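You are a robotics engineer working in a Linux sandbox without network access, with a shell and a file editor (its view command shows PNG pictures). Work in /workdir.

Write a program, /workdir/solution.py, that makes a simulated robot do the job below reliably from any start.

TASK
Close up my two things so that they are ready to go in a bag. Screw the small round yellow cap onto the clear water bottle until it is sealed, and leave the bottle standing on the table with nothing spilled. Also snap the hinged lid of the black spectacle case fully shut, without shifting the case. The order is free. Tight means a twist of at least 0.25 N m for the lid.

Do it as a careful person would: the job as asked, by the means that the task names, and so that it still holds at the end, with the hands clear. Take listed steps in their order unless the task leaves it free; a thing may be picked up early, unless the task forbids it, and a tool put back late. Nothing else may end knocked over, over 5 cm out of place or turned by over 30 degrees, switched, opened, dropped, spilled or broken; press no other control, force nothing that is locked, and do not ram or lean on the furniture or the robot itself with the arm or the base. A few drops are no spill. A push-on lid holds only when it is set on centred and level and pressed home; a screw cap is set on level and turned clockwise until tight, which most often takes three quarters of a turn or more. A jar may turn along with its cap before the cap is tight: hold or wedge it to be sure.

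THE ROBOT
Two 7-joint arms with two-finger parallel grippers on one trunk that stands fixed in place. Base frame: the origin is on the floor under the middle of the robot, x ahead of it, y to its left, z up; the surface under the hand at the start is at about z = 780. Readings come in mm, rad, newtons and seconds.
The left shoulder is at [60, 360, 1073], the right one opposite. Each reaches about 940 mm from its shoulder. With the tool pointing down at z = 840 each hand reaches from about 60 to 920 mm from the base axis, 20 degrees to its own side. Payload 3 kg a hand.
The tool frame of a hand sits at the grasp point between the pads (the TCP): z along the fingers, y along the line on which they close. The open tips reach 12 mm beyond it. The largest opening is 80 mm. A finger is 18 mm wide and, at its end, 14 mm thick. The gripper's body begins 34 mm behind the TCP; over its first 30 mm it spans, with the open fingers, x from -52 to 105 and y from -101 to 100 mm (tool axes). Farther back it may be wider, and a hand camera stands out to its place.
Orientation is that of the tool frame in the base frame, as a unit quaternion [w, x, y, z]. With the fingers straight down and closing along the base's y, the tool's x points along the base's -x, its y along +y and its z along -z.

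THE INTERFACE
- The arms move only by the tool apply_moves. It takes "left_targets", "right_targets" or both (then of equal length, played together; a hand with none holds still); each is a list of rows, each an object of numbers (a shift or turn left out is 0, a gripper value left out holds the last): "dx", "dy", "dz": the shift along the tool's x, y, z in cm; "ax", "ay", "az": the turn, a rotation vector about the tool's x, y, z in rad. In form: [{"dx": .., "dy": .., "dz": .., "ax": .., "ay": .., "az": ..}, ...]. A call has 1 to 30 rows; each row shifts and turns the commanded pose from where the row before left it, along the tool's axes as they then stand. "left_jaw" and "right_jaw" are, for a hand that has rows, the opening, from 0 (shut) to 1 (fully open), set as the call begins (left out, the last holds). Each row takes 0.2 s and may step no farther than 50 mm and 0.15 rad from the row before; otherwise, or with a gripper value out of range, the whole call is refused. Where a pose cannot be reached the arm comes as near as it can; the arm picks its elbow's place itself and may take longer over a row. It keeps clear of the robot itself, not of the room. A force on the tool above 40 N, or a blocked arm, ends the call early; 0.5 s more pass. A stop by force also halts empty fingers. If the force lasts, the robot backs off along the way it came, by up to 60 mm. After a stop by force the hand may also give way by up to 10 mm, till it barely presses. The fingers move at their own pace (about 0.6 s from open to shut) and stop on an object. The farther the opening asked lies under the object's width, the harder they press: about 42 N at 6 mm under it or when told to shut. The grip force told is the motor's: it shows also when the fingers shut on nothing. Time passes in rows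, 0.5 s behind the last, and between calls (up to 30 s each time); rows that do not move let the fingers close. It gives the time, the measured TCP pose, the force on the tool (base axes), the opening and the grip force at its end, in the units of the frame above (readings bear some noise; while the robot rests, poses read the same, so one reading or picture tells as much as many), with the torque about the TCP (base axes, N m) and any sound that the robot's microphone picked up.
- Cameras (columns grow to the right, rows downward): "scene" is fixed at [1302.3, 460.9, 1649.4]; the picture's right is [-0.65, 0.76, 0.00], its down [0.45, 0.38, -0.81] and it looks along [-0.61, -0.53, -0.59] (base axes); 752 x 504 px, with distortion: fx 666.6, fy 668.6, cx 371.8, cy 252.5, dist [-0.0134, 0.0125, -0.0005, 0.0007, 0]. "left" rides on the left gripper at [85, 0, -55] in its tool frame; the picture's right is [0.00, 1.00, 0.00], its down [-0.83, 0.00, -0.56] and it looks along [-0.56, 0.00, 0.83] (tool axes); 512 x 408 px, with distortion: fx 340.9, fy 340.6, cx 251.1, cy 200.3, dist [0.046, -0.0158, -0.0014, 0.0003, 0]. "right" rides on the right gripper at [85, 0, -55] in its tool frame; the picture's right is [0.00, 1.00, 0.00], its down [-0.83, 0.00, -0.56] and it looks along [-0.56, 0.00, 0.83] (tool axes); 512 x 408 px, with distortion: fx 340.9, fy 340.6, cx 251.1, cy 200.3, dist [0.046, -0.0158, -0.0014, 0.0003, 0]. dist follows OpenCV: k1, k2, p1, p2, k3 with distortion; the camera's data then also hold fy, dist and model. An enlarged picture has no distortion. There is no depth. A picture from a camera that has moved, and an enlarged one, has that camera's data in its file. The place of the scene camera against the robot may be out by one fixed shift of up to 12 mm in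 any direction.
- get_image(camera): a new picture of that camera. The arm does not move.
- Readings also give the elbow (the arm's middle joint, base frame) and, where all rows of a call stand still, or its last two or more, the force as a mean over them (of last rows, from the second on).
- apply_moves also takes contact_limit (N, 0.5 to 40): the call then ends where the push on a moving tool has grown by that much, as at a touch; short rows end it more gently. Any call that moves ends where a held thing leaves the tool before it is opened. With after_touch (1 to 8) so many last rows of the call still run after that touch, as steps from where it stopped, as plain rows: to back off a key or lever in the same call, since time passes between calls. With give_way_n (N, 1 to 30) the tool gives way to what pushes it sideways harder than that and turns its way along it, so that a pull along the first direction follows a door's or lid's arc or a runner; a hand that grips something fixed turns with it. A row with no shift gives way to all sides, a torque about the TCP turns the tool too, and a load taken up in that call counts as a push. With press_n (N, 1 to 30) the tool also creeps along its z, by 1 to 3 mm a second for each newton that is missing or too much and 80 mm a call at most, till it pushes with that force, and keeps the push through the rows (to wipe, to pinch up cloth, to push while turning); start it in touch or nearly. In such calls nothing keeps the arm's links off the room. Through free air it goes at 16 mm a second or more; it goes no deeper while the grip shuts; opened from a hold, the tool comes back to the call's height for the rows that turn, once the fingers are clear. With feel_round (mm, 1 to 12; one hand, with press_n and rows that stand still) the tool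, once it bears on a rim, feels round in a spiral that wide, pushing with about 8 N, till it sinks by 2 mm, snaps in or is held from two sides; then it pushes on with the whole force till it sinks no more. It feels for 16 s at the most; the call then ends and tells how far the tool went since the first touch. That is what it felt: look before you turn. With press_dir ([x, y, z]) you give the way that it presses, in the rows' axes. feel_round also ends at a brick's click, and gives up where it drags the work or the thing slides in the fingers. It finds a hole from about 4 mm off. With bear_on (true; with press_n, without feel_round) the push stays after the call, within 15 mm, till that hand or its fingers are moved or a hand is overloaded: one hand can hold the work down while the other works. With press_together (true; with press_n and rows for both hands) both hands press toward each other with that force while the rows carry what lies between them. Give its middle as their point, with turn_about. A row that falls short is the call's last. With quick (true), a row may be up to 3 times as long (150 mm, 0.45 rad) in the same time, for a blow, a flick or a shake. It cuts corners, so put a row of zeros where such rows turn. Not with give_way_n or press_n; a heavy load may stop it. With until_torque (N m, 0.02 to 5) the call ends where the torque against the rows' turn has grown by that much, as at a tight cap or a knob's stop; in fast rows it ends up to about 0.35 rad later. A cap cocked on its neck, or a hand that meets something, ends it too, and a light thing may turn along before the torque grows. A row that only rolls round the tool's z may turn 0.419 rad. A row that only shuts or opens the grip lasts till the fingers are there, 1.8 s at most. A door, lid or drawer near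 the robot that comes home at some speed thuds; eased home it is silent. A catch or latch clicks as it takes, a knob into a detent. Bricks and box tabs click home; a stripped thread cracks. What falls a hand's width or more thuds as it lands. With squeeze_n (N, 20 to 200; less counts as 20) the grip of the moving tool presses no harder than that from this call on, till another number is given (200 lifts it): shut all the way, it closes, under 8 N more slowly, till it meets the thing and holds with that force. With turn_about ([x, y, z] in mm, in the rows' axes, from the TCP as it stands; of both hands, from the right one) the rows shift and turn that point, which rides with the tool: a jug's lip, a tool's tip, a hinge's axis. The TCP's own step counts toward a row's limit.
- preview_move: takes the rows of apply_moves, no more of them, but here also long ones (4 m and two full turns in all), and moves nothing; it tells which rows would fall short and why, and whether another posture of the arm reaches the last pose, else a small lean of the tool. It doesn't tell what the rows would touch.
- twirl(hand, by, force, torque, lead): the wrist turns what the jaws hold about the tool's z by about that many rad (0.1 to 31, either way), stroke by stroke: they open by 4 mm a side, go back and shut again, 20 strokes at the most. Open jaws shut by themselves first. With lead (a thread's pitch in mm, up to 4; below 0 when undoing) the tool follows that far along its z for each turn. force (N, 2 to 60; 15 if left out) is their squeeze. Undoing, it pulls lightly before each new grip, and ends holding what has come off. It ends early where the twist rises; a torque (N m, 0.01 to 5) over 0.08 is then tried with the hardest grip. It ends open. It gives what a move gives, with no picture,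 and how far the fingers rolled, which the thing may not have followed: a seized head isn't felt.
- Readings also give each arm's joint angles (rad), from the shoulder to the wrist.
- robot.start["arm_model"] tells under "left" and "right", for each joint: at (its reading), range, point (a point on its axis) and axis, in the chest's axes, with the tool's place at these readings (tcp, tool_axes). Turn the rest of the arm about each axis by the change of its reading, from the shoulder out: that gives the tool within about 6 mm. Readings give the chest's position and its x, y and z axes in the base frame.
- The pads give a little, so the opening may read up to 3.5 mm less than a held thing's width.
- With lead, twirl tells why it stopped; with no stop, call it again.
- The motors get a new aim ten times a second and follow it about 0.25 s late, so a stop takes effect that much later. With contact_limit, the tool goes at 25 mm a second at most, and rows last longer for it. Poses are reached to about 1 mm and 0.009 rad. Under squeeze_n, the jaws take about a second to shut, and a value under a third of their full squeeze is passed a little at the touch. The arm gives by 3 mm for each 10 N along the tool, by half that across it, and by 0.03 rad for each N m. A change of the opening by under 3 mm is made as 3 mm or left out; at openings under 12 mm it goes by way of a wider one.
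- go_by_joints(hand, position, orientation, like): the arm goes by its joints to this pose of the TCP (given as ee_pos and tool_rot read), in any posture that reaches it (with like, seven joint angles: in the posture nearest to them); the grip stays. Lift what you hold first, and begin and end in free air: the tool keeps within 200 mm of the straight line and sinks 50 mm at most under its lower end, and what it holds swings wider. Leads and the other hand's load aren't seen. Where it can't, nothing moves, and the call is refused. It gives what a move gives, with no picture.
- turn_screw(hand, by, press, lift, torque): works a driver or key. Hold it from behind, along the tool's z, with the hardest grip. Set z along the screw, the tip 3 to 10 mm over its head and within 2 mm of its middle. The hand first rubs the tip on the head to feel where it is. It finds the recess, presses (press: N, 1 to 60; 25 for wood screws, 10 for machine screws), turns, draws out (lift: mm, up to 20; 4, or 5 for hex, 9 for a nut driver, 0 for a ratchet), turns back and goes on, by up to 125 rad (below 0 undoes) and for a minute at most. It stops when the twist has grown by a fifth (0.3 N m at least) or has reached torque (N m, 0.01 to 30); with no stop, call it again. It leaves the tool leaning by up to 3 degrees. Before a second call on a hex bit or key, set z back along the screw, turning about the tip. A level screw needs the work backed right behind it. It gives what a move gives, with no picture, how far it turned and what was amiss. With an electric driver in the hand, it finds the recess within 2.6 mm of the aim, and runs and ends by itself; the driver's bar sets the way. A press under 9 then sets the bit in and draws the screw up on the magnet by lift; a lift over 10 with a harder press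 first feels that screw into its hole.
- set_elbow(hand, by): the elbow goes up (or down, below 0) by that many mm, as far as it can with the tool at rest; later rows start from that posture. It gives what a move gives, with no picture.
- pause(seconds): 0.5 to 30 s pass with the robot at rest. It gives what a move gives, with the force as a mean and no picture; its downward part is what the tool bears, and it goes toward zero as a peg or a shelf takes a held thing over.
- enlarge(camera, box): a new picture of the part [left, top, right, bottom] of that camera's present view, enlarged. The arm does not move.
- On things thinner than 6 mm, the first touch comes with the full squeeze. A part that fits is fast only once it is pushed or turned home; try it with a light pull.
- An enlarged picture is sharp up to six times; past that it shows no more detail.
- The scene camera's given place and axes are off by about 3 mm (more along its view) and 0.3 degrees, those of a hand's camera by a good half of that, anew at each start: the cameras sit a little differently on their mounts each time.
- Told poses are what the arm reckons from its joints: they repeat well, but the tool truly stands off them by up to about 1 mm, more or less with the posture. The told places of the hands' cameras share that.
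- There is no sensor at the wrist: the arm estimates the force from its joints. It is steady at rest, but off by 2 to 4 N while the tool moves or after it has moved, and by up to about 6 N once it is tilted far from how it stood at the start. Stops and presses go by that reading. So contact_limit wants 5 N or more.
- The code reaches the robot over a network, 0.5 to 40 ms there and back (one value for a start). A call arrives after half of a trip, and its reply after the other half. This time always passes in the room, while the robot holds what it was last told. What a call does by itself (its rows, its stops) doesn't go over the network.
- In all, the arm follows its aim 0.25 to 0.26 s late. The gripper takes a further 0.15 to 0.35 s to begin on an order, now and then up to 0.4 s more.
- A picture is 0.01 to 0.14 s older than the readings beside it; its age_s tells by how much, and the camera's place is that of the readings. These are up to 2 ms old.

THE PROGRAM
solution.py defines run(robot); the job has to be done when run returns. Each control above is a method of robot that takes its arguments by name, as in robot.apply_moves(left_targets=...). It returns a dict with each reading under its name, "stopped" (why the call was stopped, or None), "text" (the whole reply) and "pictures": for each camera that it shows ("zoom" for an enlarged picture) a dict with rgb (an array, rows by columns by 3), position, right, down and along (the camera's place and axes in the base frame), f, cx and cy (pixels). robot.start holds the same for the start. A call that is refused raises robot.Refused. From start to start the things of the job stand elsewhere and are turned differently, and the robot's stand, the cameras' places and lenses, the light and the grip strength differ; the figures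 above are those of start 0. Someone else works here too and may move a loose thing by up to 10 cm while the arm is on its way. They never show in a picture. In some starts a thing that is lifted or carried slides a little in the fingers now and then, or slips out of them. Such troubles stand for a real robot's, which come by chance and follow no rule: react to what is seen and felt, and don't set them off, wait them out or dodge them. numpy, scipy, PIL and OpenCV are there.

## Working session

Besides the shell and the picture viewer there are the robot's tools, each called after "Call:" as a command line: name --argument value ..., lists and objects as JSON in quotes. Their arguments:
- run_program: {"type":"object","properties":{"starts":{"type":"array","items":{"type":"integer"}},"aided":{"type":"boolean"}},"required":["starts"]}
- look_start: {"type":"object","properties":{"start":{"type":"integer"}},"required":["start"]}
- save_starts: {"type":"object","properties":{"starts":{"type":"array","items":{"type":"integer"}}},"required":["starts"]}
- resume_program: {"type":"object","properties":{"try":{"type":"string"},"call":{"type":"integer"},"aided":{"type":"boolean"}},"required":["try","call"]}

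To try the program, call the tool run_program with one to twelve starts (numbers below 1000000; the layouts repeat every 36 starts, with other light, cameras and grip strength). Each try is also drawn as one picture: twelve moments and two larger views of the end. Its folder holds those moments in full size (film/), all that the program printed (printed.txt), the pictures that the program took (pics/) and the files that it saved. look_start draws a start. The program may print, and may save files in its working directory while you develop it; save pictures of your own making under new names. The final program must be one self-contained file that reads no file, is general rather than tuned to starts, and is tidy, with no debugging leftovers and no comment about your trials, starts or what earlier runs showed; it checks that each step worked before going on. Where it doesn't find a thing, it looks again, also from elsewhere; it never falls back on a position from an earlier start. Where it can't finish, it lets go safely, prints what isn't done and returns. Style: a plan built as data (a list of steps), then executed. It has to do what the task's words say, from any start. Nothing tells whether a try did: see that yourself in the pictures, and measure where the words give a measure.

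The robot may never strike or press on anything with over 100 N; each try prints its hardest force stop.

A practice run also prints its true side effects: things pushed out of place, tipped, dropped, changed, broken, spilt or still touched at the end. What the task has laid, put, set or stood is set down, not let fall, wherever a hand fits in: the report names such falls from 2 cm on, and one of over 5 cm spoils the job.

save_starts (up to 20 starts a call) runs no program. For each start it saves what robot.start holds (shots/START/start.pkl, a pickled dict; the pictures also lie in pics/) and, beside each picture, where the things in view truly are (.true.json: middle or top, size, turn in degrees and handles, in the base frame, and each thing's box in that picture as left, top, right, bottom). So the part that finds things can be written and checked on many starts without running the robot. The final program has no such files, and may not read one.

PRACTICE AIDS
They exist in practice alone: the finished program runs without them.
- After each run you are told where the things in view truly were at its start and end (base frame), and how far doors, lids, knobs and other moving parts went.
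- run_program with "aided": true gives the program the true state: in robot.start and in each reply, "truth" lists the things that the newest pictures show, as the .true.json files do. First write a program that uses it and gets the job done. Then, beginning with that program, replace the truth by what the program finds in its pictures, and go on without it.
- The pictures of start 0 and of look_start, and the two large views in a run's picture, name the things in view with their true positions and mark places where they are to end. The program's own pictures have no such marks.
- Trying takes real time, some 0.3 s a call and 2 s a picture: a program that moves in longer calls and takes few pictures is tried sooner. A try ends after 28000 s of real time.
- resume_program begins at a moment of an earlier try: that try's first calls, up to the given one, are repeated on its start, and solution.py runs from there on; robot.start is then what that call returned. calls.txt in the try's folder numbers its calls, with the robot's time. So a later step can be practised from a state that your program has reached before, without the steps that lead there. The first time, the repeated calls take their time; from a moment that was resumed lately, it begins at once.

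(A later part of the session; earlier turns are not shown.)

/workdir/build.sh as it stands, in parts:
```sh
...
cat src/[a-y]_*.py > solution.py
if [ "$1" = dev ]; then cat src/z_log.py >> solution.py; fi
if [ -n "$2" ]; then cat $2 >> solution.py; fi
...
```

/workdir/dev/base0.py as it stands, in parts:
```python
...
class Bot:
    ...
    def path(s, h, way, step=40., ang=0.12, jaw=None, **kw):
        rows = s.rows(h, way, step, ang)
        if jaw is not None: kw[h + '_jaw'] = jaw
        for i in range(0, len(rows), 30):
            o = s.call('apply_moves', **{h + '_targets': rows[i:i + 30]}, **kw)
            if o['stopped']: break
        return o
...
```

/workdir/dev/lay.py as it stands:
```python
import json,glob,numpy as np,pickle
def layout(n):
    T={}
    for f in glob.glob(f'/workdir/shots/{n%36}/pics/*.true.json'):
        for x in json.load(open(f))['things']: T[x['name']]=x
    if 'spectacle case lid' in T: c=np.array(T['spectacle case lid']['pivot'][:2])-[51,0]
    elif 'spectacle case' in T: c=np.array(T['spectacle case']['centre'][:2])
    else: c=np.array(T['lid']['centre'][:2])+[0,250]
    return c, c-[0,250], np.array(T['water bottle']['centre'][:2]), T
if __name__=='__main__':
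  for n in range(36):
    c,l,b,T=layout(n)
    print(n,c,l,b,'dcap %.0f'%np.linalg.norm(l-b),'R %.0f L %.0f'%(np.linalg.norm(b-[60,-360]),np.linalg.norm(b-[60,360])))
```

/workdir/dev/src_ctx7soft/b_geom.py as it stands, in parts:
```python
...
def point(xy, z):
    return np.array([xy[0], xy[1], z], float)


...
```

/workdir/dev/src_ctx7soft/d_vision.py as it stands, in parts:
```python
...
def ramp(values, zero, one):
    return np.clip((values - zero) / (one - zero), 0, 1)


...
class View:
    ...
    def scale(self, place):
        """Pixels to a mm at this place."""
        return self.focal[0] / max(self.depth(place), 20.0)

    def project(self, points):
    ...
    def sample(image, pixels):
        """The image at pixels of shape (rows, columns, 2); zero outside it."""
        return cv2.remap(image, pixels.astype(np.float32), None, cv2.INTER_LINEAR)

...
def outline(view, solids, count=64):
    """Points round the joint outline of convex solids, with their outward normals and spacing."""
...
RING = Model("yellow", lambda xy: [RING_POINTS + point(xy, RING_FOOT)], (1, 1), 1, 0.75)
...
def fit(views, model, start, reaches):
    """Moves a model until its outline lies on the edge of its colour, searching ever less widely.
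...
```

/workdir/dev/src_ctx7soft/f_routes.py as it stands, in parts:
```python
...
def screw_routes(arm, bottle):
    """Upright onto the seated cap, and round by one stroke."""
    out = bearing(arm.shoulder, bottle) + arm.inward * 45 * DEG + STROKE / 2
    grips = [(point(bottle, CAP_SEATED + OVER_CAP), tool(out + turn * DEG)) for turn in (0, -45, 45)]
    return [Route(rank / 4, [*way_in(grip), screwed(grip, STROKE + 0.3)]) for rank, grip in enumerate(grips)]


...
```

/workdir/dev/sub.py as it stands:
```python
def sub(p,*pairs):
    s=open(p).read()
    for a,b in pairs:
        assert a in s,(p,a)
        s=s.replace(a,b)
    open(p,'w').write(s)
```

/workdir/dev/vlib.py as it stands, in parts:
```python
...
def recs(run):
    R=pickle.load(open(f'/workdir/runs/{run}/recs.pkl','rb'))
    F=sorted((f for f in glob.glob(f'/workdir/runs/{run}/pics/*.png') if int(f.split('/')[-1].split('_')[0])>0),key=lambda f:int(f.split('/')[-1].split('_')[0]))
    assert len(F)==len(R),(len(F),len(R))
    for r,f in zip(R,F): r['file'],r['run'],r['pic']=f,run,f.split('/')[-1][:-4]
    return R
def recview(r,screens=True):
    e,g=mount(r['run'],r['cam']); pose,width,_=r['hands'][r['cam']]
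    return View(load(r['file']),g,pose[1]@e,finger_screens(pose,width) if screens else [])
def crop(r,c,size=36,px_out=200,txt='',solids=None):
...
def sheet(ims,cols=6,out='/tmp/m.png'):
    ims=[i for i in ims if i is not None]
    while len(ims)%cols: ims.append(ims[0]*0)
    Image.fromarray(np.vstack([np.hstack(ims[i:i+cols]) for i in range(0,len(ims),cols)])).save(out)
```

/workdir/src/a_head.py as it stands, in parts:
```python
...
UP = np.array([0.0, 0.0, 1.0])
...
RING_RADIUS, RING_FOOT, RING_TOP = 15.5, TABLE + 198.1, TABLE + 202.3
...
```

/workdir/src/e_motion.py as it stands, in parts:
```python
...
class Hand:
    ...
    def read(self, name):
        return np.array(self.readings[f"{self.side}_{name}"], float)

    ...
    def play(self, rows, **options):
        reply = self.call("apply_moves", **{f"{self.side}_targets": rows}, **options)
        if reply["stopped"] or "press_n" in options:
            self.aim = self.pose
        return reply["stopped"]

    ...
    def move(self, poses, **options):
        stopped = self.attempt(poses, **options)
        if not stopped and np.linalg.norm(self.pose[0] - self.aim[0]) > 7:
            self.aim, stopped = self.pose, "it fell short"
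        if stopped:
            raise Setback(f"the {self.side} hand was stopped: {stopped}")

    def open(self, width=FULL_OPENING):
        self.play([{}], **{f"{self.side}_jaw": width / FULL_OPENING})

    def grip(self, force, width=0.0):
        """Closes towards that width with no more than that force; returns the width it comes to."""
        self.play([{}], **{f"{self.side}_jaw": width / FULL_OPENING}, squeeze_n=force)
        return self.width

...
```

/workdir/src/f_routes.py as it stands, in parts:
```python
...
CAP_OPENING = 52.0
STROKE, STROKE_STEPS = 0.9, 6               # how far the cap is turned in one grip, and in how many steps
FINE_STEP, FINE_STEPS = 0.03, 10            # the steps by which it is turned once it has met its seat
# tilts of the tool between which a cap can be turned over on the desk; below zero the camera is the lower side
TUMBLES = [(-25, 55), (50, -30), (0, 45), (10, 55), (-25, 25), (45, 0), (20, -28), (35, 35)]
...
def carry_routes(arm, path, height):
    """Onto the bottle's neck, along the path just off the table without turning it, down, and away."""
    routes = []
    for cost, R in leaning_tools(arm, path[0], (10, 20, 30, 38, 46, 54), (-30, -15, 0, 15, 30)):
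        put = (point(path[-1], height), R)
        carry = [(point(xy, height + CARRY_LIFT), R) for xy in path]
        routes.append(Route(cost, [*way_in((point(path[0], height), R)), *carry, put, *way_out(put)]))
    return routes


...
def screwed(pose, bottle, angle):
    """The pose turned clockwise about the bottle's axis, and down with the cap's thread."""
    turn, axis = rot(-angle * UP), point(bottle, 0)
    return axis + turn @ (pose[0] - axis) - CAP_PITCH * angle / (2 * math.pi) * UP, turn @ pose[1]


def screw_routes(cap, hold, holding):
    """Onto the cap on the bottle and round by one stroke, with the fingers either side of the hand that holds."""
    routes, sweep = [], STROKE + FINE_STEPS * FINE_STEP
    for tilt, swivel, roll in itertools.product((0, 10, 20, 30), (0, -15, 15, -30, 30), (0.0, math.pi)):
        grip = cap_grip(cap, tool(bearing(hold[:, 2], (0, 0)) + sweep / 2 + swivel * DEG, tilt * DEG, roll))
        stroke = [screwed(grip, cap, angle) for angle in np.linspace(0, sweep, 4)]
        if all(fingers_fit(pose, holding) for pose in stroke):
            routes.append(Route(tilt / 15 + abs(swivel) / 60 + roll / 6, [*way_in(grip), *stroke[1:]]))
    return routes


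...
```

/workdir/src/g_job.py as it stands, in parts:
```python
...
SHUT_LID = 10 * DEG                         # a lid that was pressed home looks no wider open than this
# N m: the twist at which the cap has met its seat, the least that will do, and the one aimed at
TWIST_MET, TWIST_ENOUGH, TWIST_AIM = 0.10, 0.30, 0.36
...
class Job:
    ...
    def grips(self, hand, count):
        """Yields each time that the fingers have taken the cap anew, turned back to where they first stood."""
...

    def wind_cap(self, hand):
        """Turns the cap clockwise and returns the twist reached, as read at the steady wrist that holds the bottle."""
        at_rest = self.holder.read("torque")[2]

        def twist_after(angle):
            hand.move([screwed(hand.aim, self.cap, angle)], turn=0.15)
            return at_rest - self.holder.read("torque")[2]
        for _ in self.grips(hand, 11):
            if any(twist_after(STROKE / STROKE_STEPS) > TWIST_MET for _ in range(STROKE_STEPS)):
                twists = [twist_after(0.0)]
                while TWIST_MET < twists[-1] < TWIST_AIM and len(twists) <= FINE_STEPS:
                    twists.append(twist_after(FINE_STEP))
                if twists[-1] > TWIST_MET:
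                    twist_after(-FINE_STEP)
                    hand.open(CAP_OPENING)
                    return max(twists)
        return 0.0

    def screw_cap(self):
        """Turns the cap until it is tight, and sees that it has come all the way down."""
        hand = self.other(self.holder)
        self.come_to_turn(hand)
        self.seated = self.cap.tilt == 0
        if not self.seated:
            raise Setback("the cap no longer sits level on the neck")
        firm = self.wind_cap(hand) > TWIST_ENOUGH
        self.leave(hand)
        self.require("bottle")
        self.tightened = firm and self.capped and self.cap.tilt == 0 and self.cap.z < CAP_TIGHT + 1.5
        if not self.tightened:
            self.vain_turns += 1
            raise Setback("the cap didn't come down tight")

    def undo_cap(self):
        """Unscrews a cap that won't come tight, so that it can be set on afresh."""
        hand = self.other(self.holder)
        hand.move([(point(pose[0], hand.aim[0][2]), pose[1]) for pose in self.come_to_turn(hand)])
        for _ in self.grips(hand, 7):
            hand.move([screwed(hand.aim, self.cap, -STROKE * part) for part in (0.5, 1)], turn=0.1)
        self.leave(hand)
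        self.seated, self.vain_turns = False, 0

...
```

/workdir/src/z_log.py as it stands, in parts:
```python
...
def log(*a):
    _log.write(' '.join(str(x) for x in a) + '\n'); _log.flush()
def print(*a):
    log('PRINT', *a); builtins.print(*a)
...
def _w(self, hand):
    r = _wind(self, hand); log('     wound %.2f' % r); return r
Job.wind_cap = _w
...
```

View /workdir/runs/051_start1017/film.png

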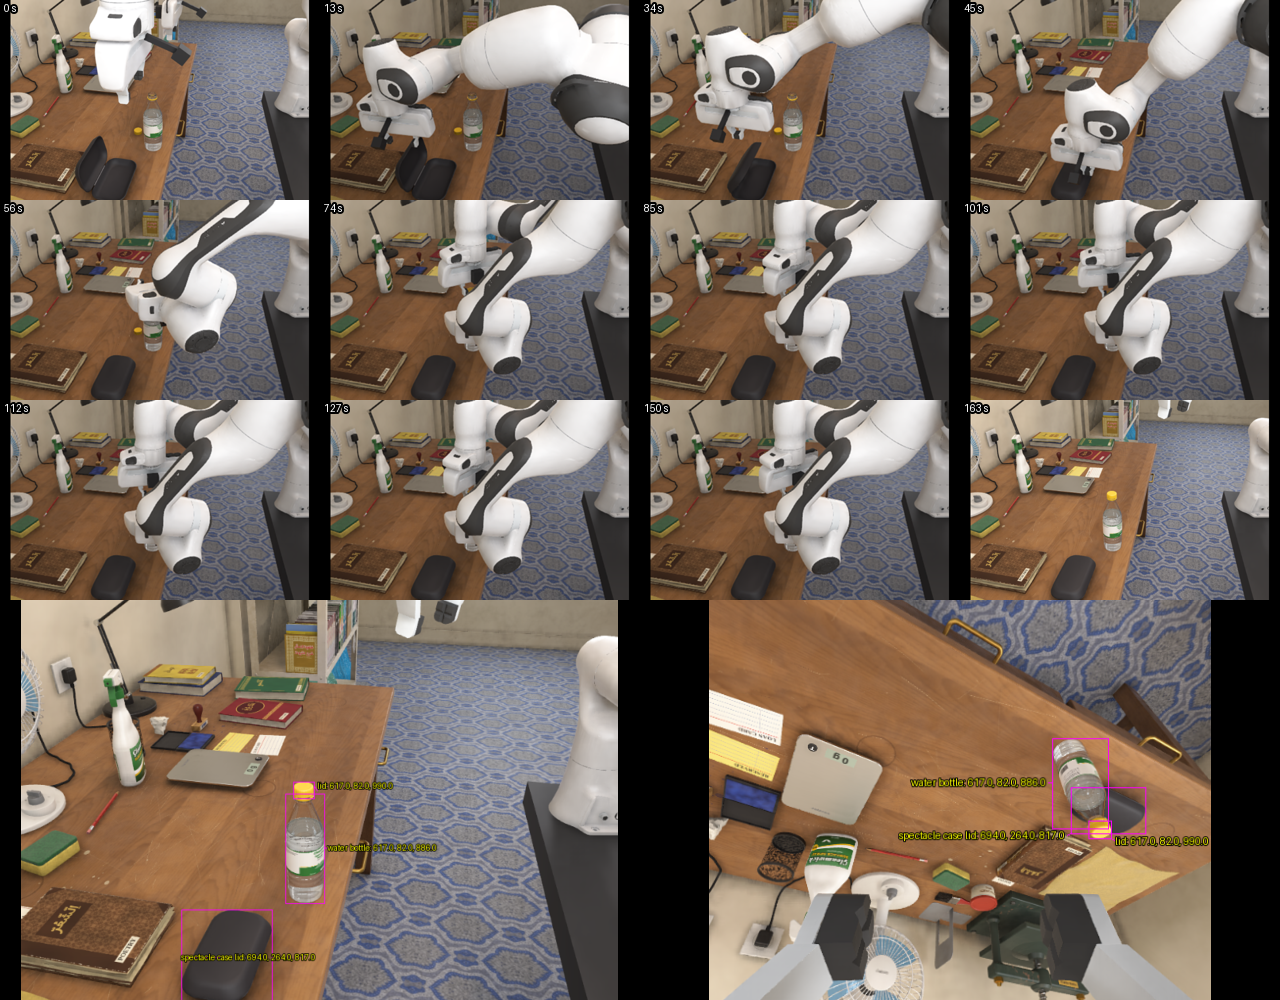

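```bash
cd /workdir; export OMP_NUM_THREADS=1; python - <<'E'
import sys,re; sys.path.insert(0,'dev')
from sub import sub
def cut(path,a,b,new):
    s=open(path).read(); i=s.index(a); j=s.index(b,i); open(path,'w').write(s[:i]+new+s[j:])
G='src/g_job.py'
cut(G,'    def wind_cap(self','    def screw_cap(','''    def wind_cap(self, hand):
        """Turns the cap clockwise, step by step, and tells whether it came tight.

        Single readings scatter, so the twist is a mean over both wrists and the last steps, less that with no grip.
        """
        def reading():
            return (hand.read("torque")[2] - self.holder.read("torque")[2]) / 2
        free, turning = [reading()], []
        for _ in self.grips(hand, 11):
            free.append(reading())
            for _ in range(STROKE_STEPS):
                hand.move([screwed(hand.aim, self.cap, STROKE / STROKE_STEPS)], turn=0.2)
                turning.append(reading())
                if any(len(turning) >= steps and np.mean(turning[-steps:]) - np.mean(free) > twist for steps, twist in TIGHT):
                    hand.move([screwed(hand.aim, self.cap, -0.05)])
                    hand.open(CAP_OPENING)
                    return True
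        return False

''')
cut(G,'# N m: the twist at which','TRIES = ','''TIGHT = ((3, 0.38), (12, 0.30))             # the cap is tight once so many steps have borne so many N m on average
''')
sub(G,('firm = self.wind_cap(hand) > TWIST_ENOUGH','firm = self.wind_cap(hand)'))
sub('src/f_routes.py',('''FINE_STEP, FINE_STEPS = 0.03, 10            # the steps by which it is turned once it has met its seat
''',''),('routes, sweep = [], STROKE + FINE_STEPS * FINE_STEP','routes = []'),('sweep / 2','STROKE / 2'),('np.linspace(0, sweep, 4)','np.linspace(0, STROKE, 4)'),
('STROKE, STROKE_STEPS = 0.9, 6 ','STROKE, STROKE_STEPS = 1.0, 7 '))
sub(G,('STROKE / STROKE_STEPS)], turn=0.2)','STROKE / STROKE_STEPS)], turn=0.15)'),('self.grips(hand, 11)','self.grips(hand, 10)'),('self.grips(hand, 7)','self.grips(hand, 6)'))
sub('src/z_log.py',("log('     wound %.2f' % r)","log('     wound', r)"))
E
cat > dev/tw.py <<'E'
# per run: twist readings of the last steps, cap turn relative to the bottle
import sys,re,glob,numpy as np
for d in sorted(glob.glob(f'/workdir/runs/{sys.argv[1]}_start*'),key=lambda d:int(d.split('start')[-1])):
    L=open(d+'/log.txt').read().split('STEP screw')[1:]
    for part in L:
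        part=part.split('STEP')[0]; R=[];F=[];g=0
        for l in part.splitlines():
            m=re.search(r'^ +\S+ (\w) apply_moves (\{.*\}) .* w (\S+) g (\S+) F \[(.*?)\].* Tz (\S+) (\S+)',l)
            if not m: continue
            t=(float(m.group(7))-float(m.group(6)))/2*(1 if m.group(1)=='r' else -1)
            if 'squeeze' in m.group(2): F.append(t); g=m.group(4)
            elif float(m.group(3))<36: R.append((t,np.abs(np.array(m.group(5).split(),float)).max()))
        Y=re.findall(r'B \[\[.*?\], (\S+), \d+\] cap \[\[.*?\], (\S+), \d+\]',part)
        rel=[float(c)-float(b) for b,c in Y]
        if R: print(d.split('start')[-1],'g',g,'n',len(R)-1,'zero %.2f'%np.mean(F),'run %.2f+-%.2f'%(np.mean([r[0] for r in R[:-7]] or [0])-np.mean(F),np.std([r[0] for r in R[:-7]] or [0])),'last',np.round(np.array([r[0] for r in R[-7:-1]])-np.mean(F),2).tolist(),'Fmax %.0f'%max(r[1] for r in R),rel and 'turn %.0f bottle %.0f'%((rel[0]-rel[-1])%360,float(Y[-1][0])-float(Y[0][0])))
E
./build.sh dev
```

```text
(no output)
```

Call:
run_program --starts '[1015]' --aided true

```text
start 1015: the program ran to its end; ended at 237 s after 231 calls; force stops 0; side effects: none; picture: runs/052_start1015/film.png
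truly, at the start (base frame, mm): water bottle middle [790.0, 130.0, 886.0], turned -178.0 degrees; spectacle case lid middle [865.0, 261.0, 848.0], turned to 100.0 degrees (shut 0.0, open 100.0)
truly, at the end (base frame, mm): water bottle middle [787.0, 127.0, 886.0], turned 165.0 degrees; spectacle case lid middle [790.0, 261.0, 817.0], turned to -0.0 degrees (shut 0.0, open 100.0)
truly, parts that move: spectacle case lid turns from 0 (shut) to 100 (open) degrees: 100 at the start, -0 to 100 on the way, -0 at the end; poetry book cover turns from 0 (shut) to 180 (open) degrees: -0 at the start, -0 to -0 on the way, -0 at the end; left table drawer slides from 0 (shut) to 330 (open) mm: 0 at the start, 0 to 0 on the way, 0 at the end; middle table drawer slides from 0 (shut) to 330 (open) mm: 0 at the start, 0 to 0 on the way, 0 at the end; kitchen scale tare button slides from 0 (shut) to 2 (open) mm: -0 at the start, -0 to -0 on the way, -0 at the end
Could not screw the cap tight: the right hand has no way to the bottle.
The bottle is sealed and the case is shut.
```

```bash
cd /workdir; python dev/sm.py 052 1; python dev/tw.py 052;  grep drift runs/052_start1015/log.txt
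```

```text
1015 L7 carry-l snap :click lh41.2/32.1 feel z992.8 z987.3 [Could not screw the cap tight: the right hand has no way to the bottle.] rh36.9/26.8 z992.3 twTrue z989.5 carry-l [('bring the', [0.0, 0.0], -92.0), ('snap the ', [-9.0, 0.0], -92.0)]
1015 g 33.0 n 36 zero 0.03 run -0.02+-0.06 last [0.12, 0.33, 0.26, 0.42, 0.23, 0.52] Fmax 7 turn 270 bottle 345
     drift [-7.1  0.1]
     drift [-9.5  0.6]
     drift [-11.    0.2]
     drift [-10.   -0.6]
```

```bash
cd /workdir
sed -n '/STEP hold/,$p' runs/052_start1015/log.txt | sed -e 's/ q \[[^]]*\]//' -e 's/ case \[\[.*//' -e 's/apply_moves //' -e 's/_targets//' -e "s/'press_dir': \[[^]]*\]//" | grep -v "{'left': 1} \|truth l" | cut -c1-165 | head -64
```

```text
STEP hold the bottle
    83.1 l {'left': 1, 'left_jaw': 1.0} tcp [ 450.   275.1 1300.4] w 80.0 g 0.0 F [-1.  -0.3 -1.4] Tz 0.12 -0.01
    86.6 l go_by_joints {} tcp [ 683.1  133.6 1068.5] w 80.0 g 0.0 F [ 1.7 -5.1 -4.1] Tz 0.09 -0.06
     truth r B [[697.0, 75.0, 886.0], -178.0, 0] cap [[790.0, 11.0, 786.0], -90.0, 0]
  LOOK ('bottle', 'case', 'cap') missing [] case [793.9 268.   -2.5  -6.5] bottle [698.3  76.4] cap [792.2  12.1 786.5   0.    0. ] cpu 0.3
    88.5 l {'left': 5} tcp [682.9 133.2 951.8] w 80.0 g 0.1 F [ 2.  -4.2 -3.6] Tz 0.05 -0.03
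     truth r B [[697.0, 75.0, 886.0], -178.0, 0] cap [[790.0, 11.0, 786.0], -90.0, 0]
  LOOK ('bottle',) missing [] case [793.9 268.   -2.5  -6.5] bottle [698.3  76.5] cap [792.2  12.1 786.5   0.    0. ] cpu 0.1
    90.3 l {'left': 6} tcp [697.4  79.9 951.5] w 80.0 g 0.0 F [ 1.6 -4.6 -3.5] Tz 0.01 -0.09
    92.2 l {'left': 1, 'left_jaw': 0.0, 'squeeze_n': 60} tcp [696.8  79.6 952.2] w 41.2 g 32.1 F [ 0.5 -4.3 -3.2] Tz 0.07 -0.11
  cpu 1.2
STEP bring the cap
    93.3 r {'right': 1, 'right_jaw': 0.65} tcp [ 449.9 -274.8 1299.8] w 52.1 g 0.1 F [ 0.1 -0.6 -0.2] Tz 0.07 -0.09
    96.2 r go_by_joints {} tcp [ 783.3  -15.4 1068.3] w 52.1 g 0.0 F [-0.1  0.6  0.1] Tz 0.09 0.01
     truth r B [[698.0, 76.0, 887.0], -179.0, 0] cap [[790.0, 11.0, 786.0], -90.0, 0]
  LOOK ('cap', 'case') missing ['cap'] case [792.8 261.2  -0.7   0.6] bottle [698.3  76.4] cap [792.2  12.1 786.5   0.    0. ] cpu 0.2
    98.6 r {'right': 8} tcp [783.1 -14.5 845.4] w 52.1 g 0.1 F [-1.1 -1.2  0.4] Tz 0.14 0.05
     truth r B [[698.0, 76.0, 887.0], -179.0, 0] cap [[790.0, 11.0, 786.0], -90.0, 0]
  LOOK ('cap',) missing [] case [792.8 261.2  -0.7   0.6] bottle [698.3  76.4] cap [790.6  10.7 786.5   0.    0. ] cpu 0.2
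   100.2 r {'right': 4} tcp [788.7   8.  796.5] w 52.1 g 0.1 F [ 0.4 -1.   1.6] Tz 0.02 0.1
   101.7 r {'right': 1, 'right_jaw': 0.0, 'squeeze_n': 25} tcp [788.4   8.1 796.9] w 30.8 g 21.7 F [ 0.5 -0.8  1.2] Tz 0.02 0.1
     truth r B [[698.0, 76.0, 887.0], -180.0, 0] cap [[790.0, 11.0, 787.0], -90.0, 0]
   104.5 r {'right': 11} tcp [ 696.5   73.8 1013.3] w 30.8 g 22.5 F [-0.4 -0.4 -0.6] Tz 0.2 0.08
  cpu 0.7
STEP set the cap on the neck
     truth r B [[698.0, 76.0, 887.0], -180.0, 0] cap [[697.0, 77.0, 1003.0], -83.0, 0]
     sag -0.5
   105.7 r {'right': 3} tcp [ 696.4   71.2 1010.7] w 30.8 g 22.4 F [-0.6 -0.1 -0.5] Tz 0.2 0.09
   107.8 r {'right': 8, 'press_n': 8, } tcp [ 696.9   71.4 1009.5] w 30.8 g 22.8 F [-2.  -1.   8.1] Tz 0.2 0.03
   112.4 r {'right': 3, 'press_n': 10, , 'feel_round': 5} tcp [ 697.3   73.  1002.9] w 30.8 g 22.2 F [-0.6  1.3 -1.5] Tz 0.39 -0.03 the right tool went since the fir
   113.6 r {'right': 1, 'right_jaw': 0.65} tcp [ 697.3   72.9 1002.9] w 51.9 g 0.1 F [-0.3  0.9 -2. ] Tz 0.39 -0.02
   114.7 r {'right': 3} tcp [ 693.2   47.3 1067.8] w 51.9 g 0.2 F [ 0.1 -1.5 -1. ] Tz 0.36 -0.06
     truth r B [[698.0, 76.0, 887.0], -180.0, 0] cap [[698.0, 76.0, 993.0], -83.0, 0]
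  LOOK ('bottle',) missing [] case [792.8 261.2  -0.7   0.6] bottle [698.3  74.8] cap [698.3  74.8 992.8  80.4   0. ] cpu 0.1
  cpu 0.2
STEP screw the cap tight
   115.5 r {'right': 1, 'right_jaw': 0.65} tcp [ 693.2   47.4 1067.5] w 51.9 g 0.0 F [ 0.4 -0.3 -0.2] Tz 0.36 -0.07
   117.5 r go_by_joints {} tcp [ 702.7   66.4 1068.5] w 51.9 g 0.0 F [-0.7 -1.4 -0.9] Tz 0.34 0.01
     truth r B [[698.0, 76.0, 887.0], -180.0, 0] cap [[698.0, 76.0, 993.0], -83.0, 0]
  LOOK ('bottle',) missing [] case [792.8 261.2  -0.7   0.6] bottle [696.3  81.3] cap [696.3  81.3 987.3 -59.9   0. ] cpu 0.1
  cpu 0.3
PRINT Could not screw the cap tight: the right hand has no way to the bottle.
   118.5 r {'right': 1, 'right_jaw': 0.65} tcp [ 703.    65.9 1068.4] w 51.9 g 0.1 F [ 0.5 -0.7 -0.3] Tz 0.29 -0.02
   121.5 r go_by_joints {} tcp [ 449.6 -274.9 1300.5] w 51.9 g 0.1 F [ 0.2 -0.2  0.1] Tz 0.23 -0.01
   122.4 l {'left': 1, 'left_jaw': 0.65} tcp [696.5  79.8 952.9] w 51.9 g 0.1 F [ 1.2 -3.7 -3.7] Tz 0.24 0.0
   124.1 l {'left': 6} tcp [ 681.1  132.6 1068.2] w 51.9 g 0.0 F [ 1.6 -4.9 -5.4] Tz 0.11 0.05
   127.7 l go_by_joints {} tcp [ 450.   275.5 1300.8] w 51.9 g 0.2 F [-1.2  0.6 -1. ] Tz 0.08 0.08
STEP find the things
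     truth r B [[698.0, 76.0, 886.0], -180.0, 0] cap [[698.0, 76.0, 993.0], -83.0, 0] L [[790.0, 261.0, 817.0], -0.0]
  LOOK ('bottle', 'case', 'cap') missing [] case [790.8 262.6  -1.7  -0.6] bottle [697.1  76.6] cap [697.1  76.6 993.1 -41.9   0. ] cpu 0.2
  cpu 0.2
STEP make room to work
  cpu 0.6
STEP make room for the bottle
  cpu 0.6
STEP hold the bottle
   130.9 r {'right': 1, 'right_jaw': 1.0} tcp [ 450.  -274.6 1300.4] w 79.8 g 0.1 F [ 0.  -0.5 -0.5] Tz 0.08 0.08
   134.3 r go_by_joints {} tcp [ 697.1   17.4 1068.1] w 79.8 g 0.1 F [-1.6  0.8 -2.3] Tz 0.03 0.06
  LOOK ('bottle', 'case', 'cap') missing [] case [790.9 261.7  -1.7  -1.4] bottle [697.5  76.6] cap [697.5  76.6 993.2 -52.9   0. ] cpu 0.1
   136.2 r {'right': 5} tcp [697.1  17.5 951.4] w 79.8 g 0.0 F [-1.2 -2.8 -2.4] Tz 0.1 -0.03
  LOOK ('bottle',) missing [] case [790.9 261.7  -1.7  -1.4] bottle [697.5  76.5] cap [697.5  76.5 993.1 -52.5   0. ] cpu 0.1
   138.0 r {'right': 6} tcp [697.3  73.2 951.5] w 79.8 g 0.1 F [-1.  -0.5 -2.1] Tz 0.13 0.03
   140.1 r {'right': 1, 'right_jaw': 0.0, 'squeeze_n': 60} tcp [697.4  72.7 951.6] w 36.9 g 26.8 F [-0.4 -0.9 -2.4] Tz 0.14 0.1
  cpu 0.9
```

```bash
cd /workdir; export OMP_NUM_THREADS=1; cat > /tmp/v1.py <<'E'
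exec(open('/workdir/dev/vlib.py').read())
ims=[]
for run in sys.argv[1:]:
  for r in recs(run):
    if r['name']=='enlarge' and r['step'].startswith(('set the cap','screw')):
        b=np.array(r['truth']['water bottle']['centre'][:2]); v=recview(r); f=fit([v],RING,b,(5,2,1.5))
        print(r['pic'],r['step'][:5],r['cam'],'err',f.values-b,'q %.2f seen %.2f'%(f.quality,f.seen),'cam',v.position-point(b,RING_FOOT))
        ims.append(crop(r,point(b,RING_TOP+4),32,300,'',RING.solids(f.values)))
sheet(ims,5)
E
python /tmp/v1.py 052_start1015 051_start1017
```

```text
115_zoom set t right err [-0.2 -0.5] q 0.97 seen 1.00 cam [ -18.9 -101.7   43.6]
123_zoom set t right err [-0.2 -0.3] q 0.97 seen 1.00 cam [ -22.3 -128.    98.3]
127_zoom screw right err [ 0.6 -0.1] q 1.00 seen 1.00 cam [ 51.6 -91.  129.5]
152_zoom screw left err [ 2.2 -1.3] q 0.89 seen 1.00 cam [-49.9  91.3 131.6]
217_zoom screw left err [ 0.5 -1.7] q 1.00 seen 1.00 cam [-40.6  91.7 130. ]
080_zoom set t right err [-0.5  2.1] q 0.82 seen 1.00 cam [ 53.9 -66.7  86.1]
087_zoom set t right err [0.8 0.1] q 1.00 seen 1.00 cam [ 53.1 -65.6 140.8]
091_zoom screw right err [0.8 0.7] q 1.00 seen 1.00 cam [ 78.2 -36.2 145.8]
169_zoom screw right err [-0.3 -0.3] q 1.00 seen 1.00 cam [ 66.6 -57.6 145.5]
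```

View /tmp/m.png

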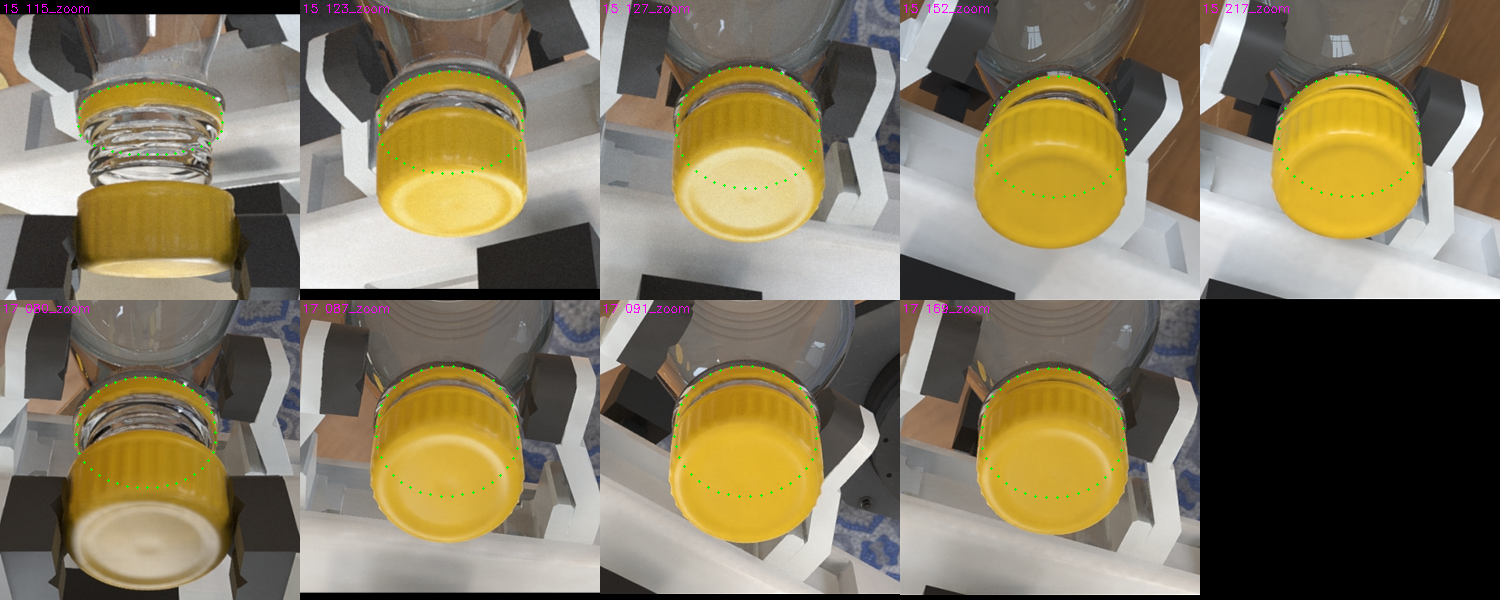

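```bash
cd /workdir; export OMP_NUM_THREADS=1; cat > dev/t_ring.py <<'E'
exec(open('/workdir/dev/vlib.py').read())
import os, multiprocessing as mp
old=edge_evidence
def new(view, model, values, reach):
    solids = model.solids(values)
    at, normal, length = outline(view, solids)
    top, foot = view.project(solids[0].mean(axis=0) + [UP, -UP])
    length = length * ramp(model.side * normal @ (foot - top) / (np.linalg.norm(foot - top) + 1e-9), -0.3, -0.1)
    offsets = np.array([-1, -0.5, -0.2, 0.2, 0.5, 1])[:, None, None]
    pixels = at + offsets * max(reach * view.scale(solids[0][0]), 2.0) * normal
    across = view.sample(view.maps[model.colour], pixels)
    outside=np.maximum.accumulate(across[:2:-1]) if MODE==1 else np.maximum.accumulate(across[:2:-1])
    inside=across[:3] if MODE==1 else np.maximum.accumulate(across[2::-1])[::-1]
    return inside - outside, length * view.sample(view.clear, pixels).min(axis=0) / (length.sum() + 1e-9)
def one(run):
    global edge_evidence, MODE
    out=[]
    try: R=recs(run)
    except Exception: return out
    rng=np.random.default_rng(1)
    for r in R:
        B=r['truth'].get('water bottle')
        if r['name']!='enlarge' or not B or B['tilt']>0 or not r['hands']: continue
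        b=np.array(B['centre'][:2]); v=recview(r); px=v.project(point(b,RING_FOOT))
        if np.abs(px-[256,204]).max()>60 or v.position[2]<RING_FOOT: continue
        c=r['truth'].get('lid'); on=bool(c and c['centre'][2]>980)
        for k in range(2):
            s=b+rng.normal(0,2,2); row=[]
            for MODE in (0,1,2):
                edge_evidence=new if MODE else old
                f=fit([v],RING,s,(5,2,1.5)); row+=[np.linalg.norm(f.values-b),f.quality,f.seen]
            out.append((run,r['pic'],on,row))
    return out
runs=[d for d in sorted(os.listdir('/workdir/runs')) if d[:3] in ('028','039','044','045','046','047','051','052') or d[:3]>'052']
with mp.Pool(2) as P: O=sum(P.map(one,runs),[])
for on in (False,True):
    A=np.array([o[3] for o in O if o[2]==on and o[3][2]>.25])
    for m in range(3):
        e,q=A[:,3*m],A[:,3*m+1]; ok=q>.75
        print('cap on' if on else 'open',m,len(A),'accepted',ok.sum(),'err median %.2f p95 %.2f max %.1f'%(np.median(e[ok]),np.percentile(e[ok],95),e[ok].max()),'>3:',(e[ok]>3).sum())
for o in O:
    if o[3][2]>.25 and (o[3][6]>3 or o[3][7]<.75): print(o[:3],np.round(o[3],2).tolist())
E
time python dev/t_ring.py | cut -c1-160 | head -40
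```

```text
open 0 560 accepted 556 err median 1.50 p95 3.83 max 5.7 >3: 95
open 1 560 accepted 555 err median 1.49 p95 3.82 max 5.8 >3: 92
open 2 560 accepted 558 err median 1.48 p95 3.79 max 93.6 >3: 97
cap on 0 662 accepted 652 err median 2.27 p95 3.30 max 14.1 >3: 53
cap on 1 662 accepted 660 err median 2.15 p95 3.16 max 14.1 >3: 48
cap on 2 662 accepted 661 err median 2.07 p95 3.04 max 10.8 >3: 35
('028_start1', '153_zoom', True) [10.73, 0.83, 1.0, 10.74, 0.83, 1.0, 10.79, 0.86, 1.0]
('028_start1', '153_zoom', True) [10.77, 0.83, 1.0, 10.72, 0.86, 1.0, 10.78, 0.86, 1.0]
('028_start1', '288_zoom', True) [10.62, 0.83, 1.0, 10.61, 0.85, 1.0, 10.55, 0.85, 1.0]
('028_start1', '478_zoom', True) [3.79, 1.0, 1.0, 3.79, 1.0, 1.0, 3.74, 1.0, 1.0]
('028_start1', '478_zoom', True) [3.78, 1.0, 1.0, 3.78, 1.0, 1.0, 3.77, 1.0, 1.0]
('028_start1', '786_zoom', True) [3.16, 1.0, 1.0, 3.16, 1.0, 1.0, 3.04, 1.0, 1.0]
('028_start1', '786_zoom', True) [3.14, 1.0, 1.0, 3.14, 1.0, 1.0, 3.07, 1.0, 1.0]
('028_start1', '788_zoom', True) [3.18, 1.0, 1.0, 3.18, 1.0, 1.0, 3.13, 1.0, 1.0]
('028_start1', '788_zoom', True) [3.18, 1.0, 1.0, 3.18, 1.0, 1.0, 3.1, 1.0, 1.0]
('028_start1', '790_zoom', True) [3.15, 1.0, 1.0, 3.15, 1.0, 1.0, 3.12, 1.0, 1.0]
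('028_start1', '790_zoom', True) [3.14, 1.0, 1.0, 3.14, 1.0, 1.0, 3.12, 1.0, 1.0]
('028_start1', '803_zoom', True) [3.08, 1.0, 1.0, 3.08, 1.0, 1.0, 3.03, 1.0, 1.0]
('028_start1', '803_zoom', True) [3.09, 1.0, 1.0, 3.09, 1.0, 1.0, 3.05, 1.0, 1.0]
('028_start1', '805_zoom', True) [3.07, 1.0, 1.0, 3.07, 1.0, 1.0, 3.04, 1.0, 1.0]
('028_start1', '805_zoom', True) [3.08, 1.0, 1.0, 3.08, 1.0, 1.0, 3.05, 1.0, 1.0]
('028_start1', '807_zoom', True) [3.11, 1.0, 1.0, 3.11, 1.0, 1.0, 3.1, 1.0, 1.0]
('028_start1', '807_zoom', True) [3.16, 1.0, 1.0, 3.16, 1.0, 1.0, 3.12, 1.0, 1.0]
('028_start1', '809_zoom', True) [3.1, 1.0, 1.0, 3.1, 1.0, 1.0, 3.08, 1.0, 1.0]
('028_start1', '809_zoom', True) [3.1, 1.0, 1.0, 3.1, 1.0, 1.0, 3.11, 1.0, 1.0]
('028_start1', '900_zoom', True) [3.53, 1.0, 1.0, 3.53, 1.0, 1.0, 3.48, 1.0, 1.0]
('028_start1', '900_zoom', True) [3.54, 1.0, 1.0, 3.54, 1.0, 1.0, 3.52, 1.0, 1.0]
('028_start1', '957_zoom', True) [3.11, 1.0, 1.0, 3.11, 1.0, 1.0, 3.05, 1.0, 1.0]
('028_start1', '957_zoom', True) [3.06, 1.0, 1.0, 3.06, 1.0, 1.0, 3.04, 1.0, 1.0]
('028_start7', '110_zoom', True) [14.61, 0.67, 1.0, 14.44, 0.69, 1.0, 14.61, 0.64, 1.0]
('028_start7', '357_zoom', False) [2.96, 0.99, 1.0, 2.92, 0.99, 1.0, 3.05, 1.0, 1.0]
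('028_start8', '005_zoom', False) [3.21, 1.0, 1.0, 3.21, 1.0, 1.0, 3.25, 1.0, 1.0]
('028_start8', '005_zoom', False) [3.21, 1.0, 1.0, 3.21, 1.0, 1.0, 3.22, 1.0, 1.0]
('028_start8', '142_zoom', False) [3.85, 1.0, 1.0, 3.87, 1.0, 1.0, 3.88, 1.0, 1.0]
('028_start8', '142_zoom', False) [3.83, 1.0, 1.0, 3.83, 1.0, 1.0, 3.8, 1.0, 1.0]
('028_start8', '379_zoom', False) [3.75, 1.0, 1.0, 10.66, 0.67, 1.0, 3.61, 1.0, 1.0]
('028_start8', '379_zoom', False) [3.76, 1.0, 1.0, 3.62, 1.0, 1.0, 3.61, 1.0, 1.0]
('028_start8', '466_zoom', False) [3.9, 1.0, 1.0, 3.91, 1.0, 1.0, 3.96, 1.0, 1.0]
('028_start8', '466_zoom', False) [3.92, 1.0, 1.0, 3.88, 1.0, 1.0, 3.93, 1.0, 1.0]
('028_start8', '509_zoom', False) [3.39, 1.0, 1.0, 3.29, 1.0, 1.0, 3.31, 1.0, 1.0]
real	0m50.605s
user	1m29.820s
sys	0m1.638s
```

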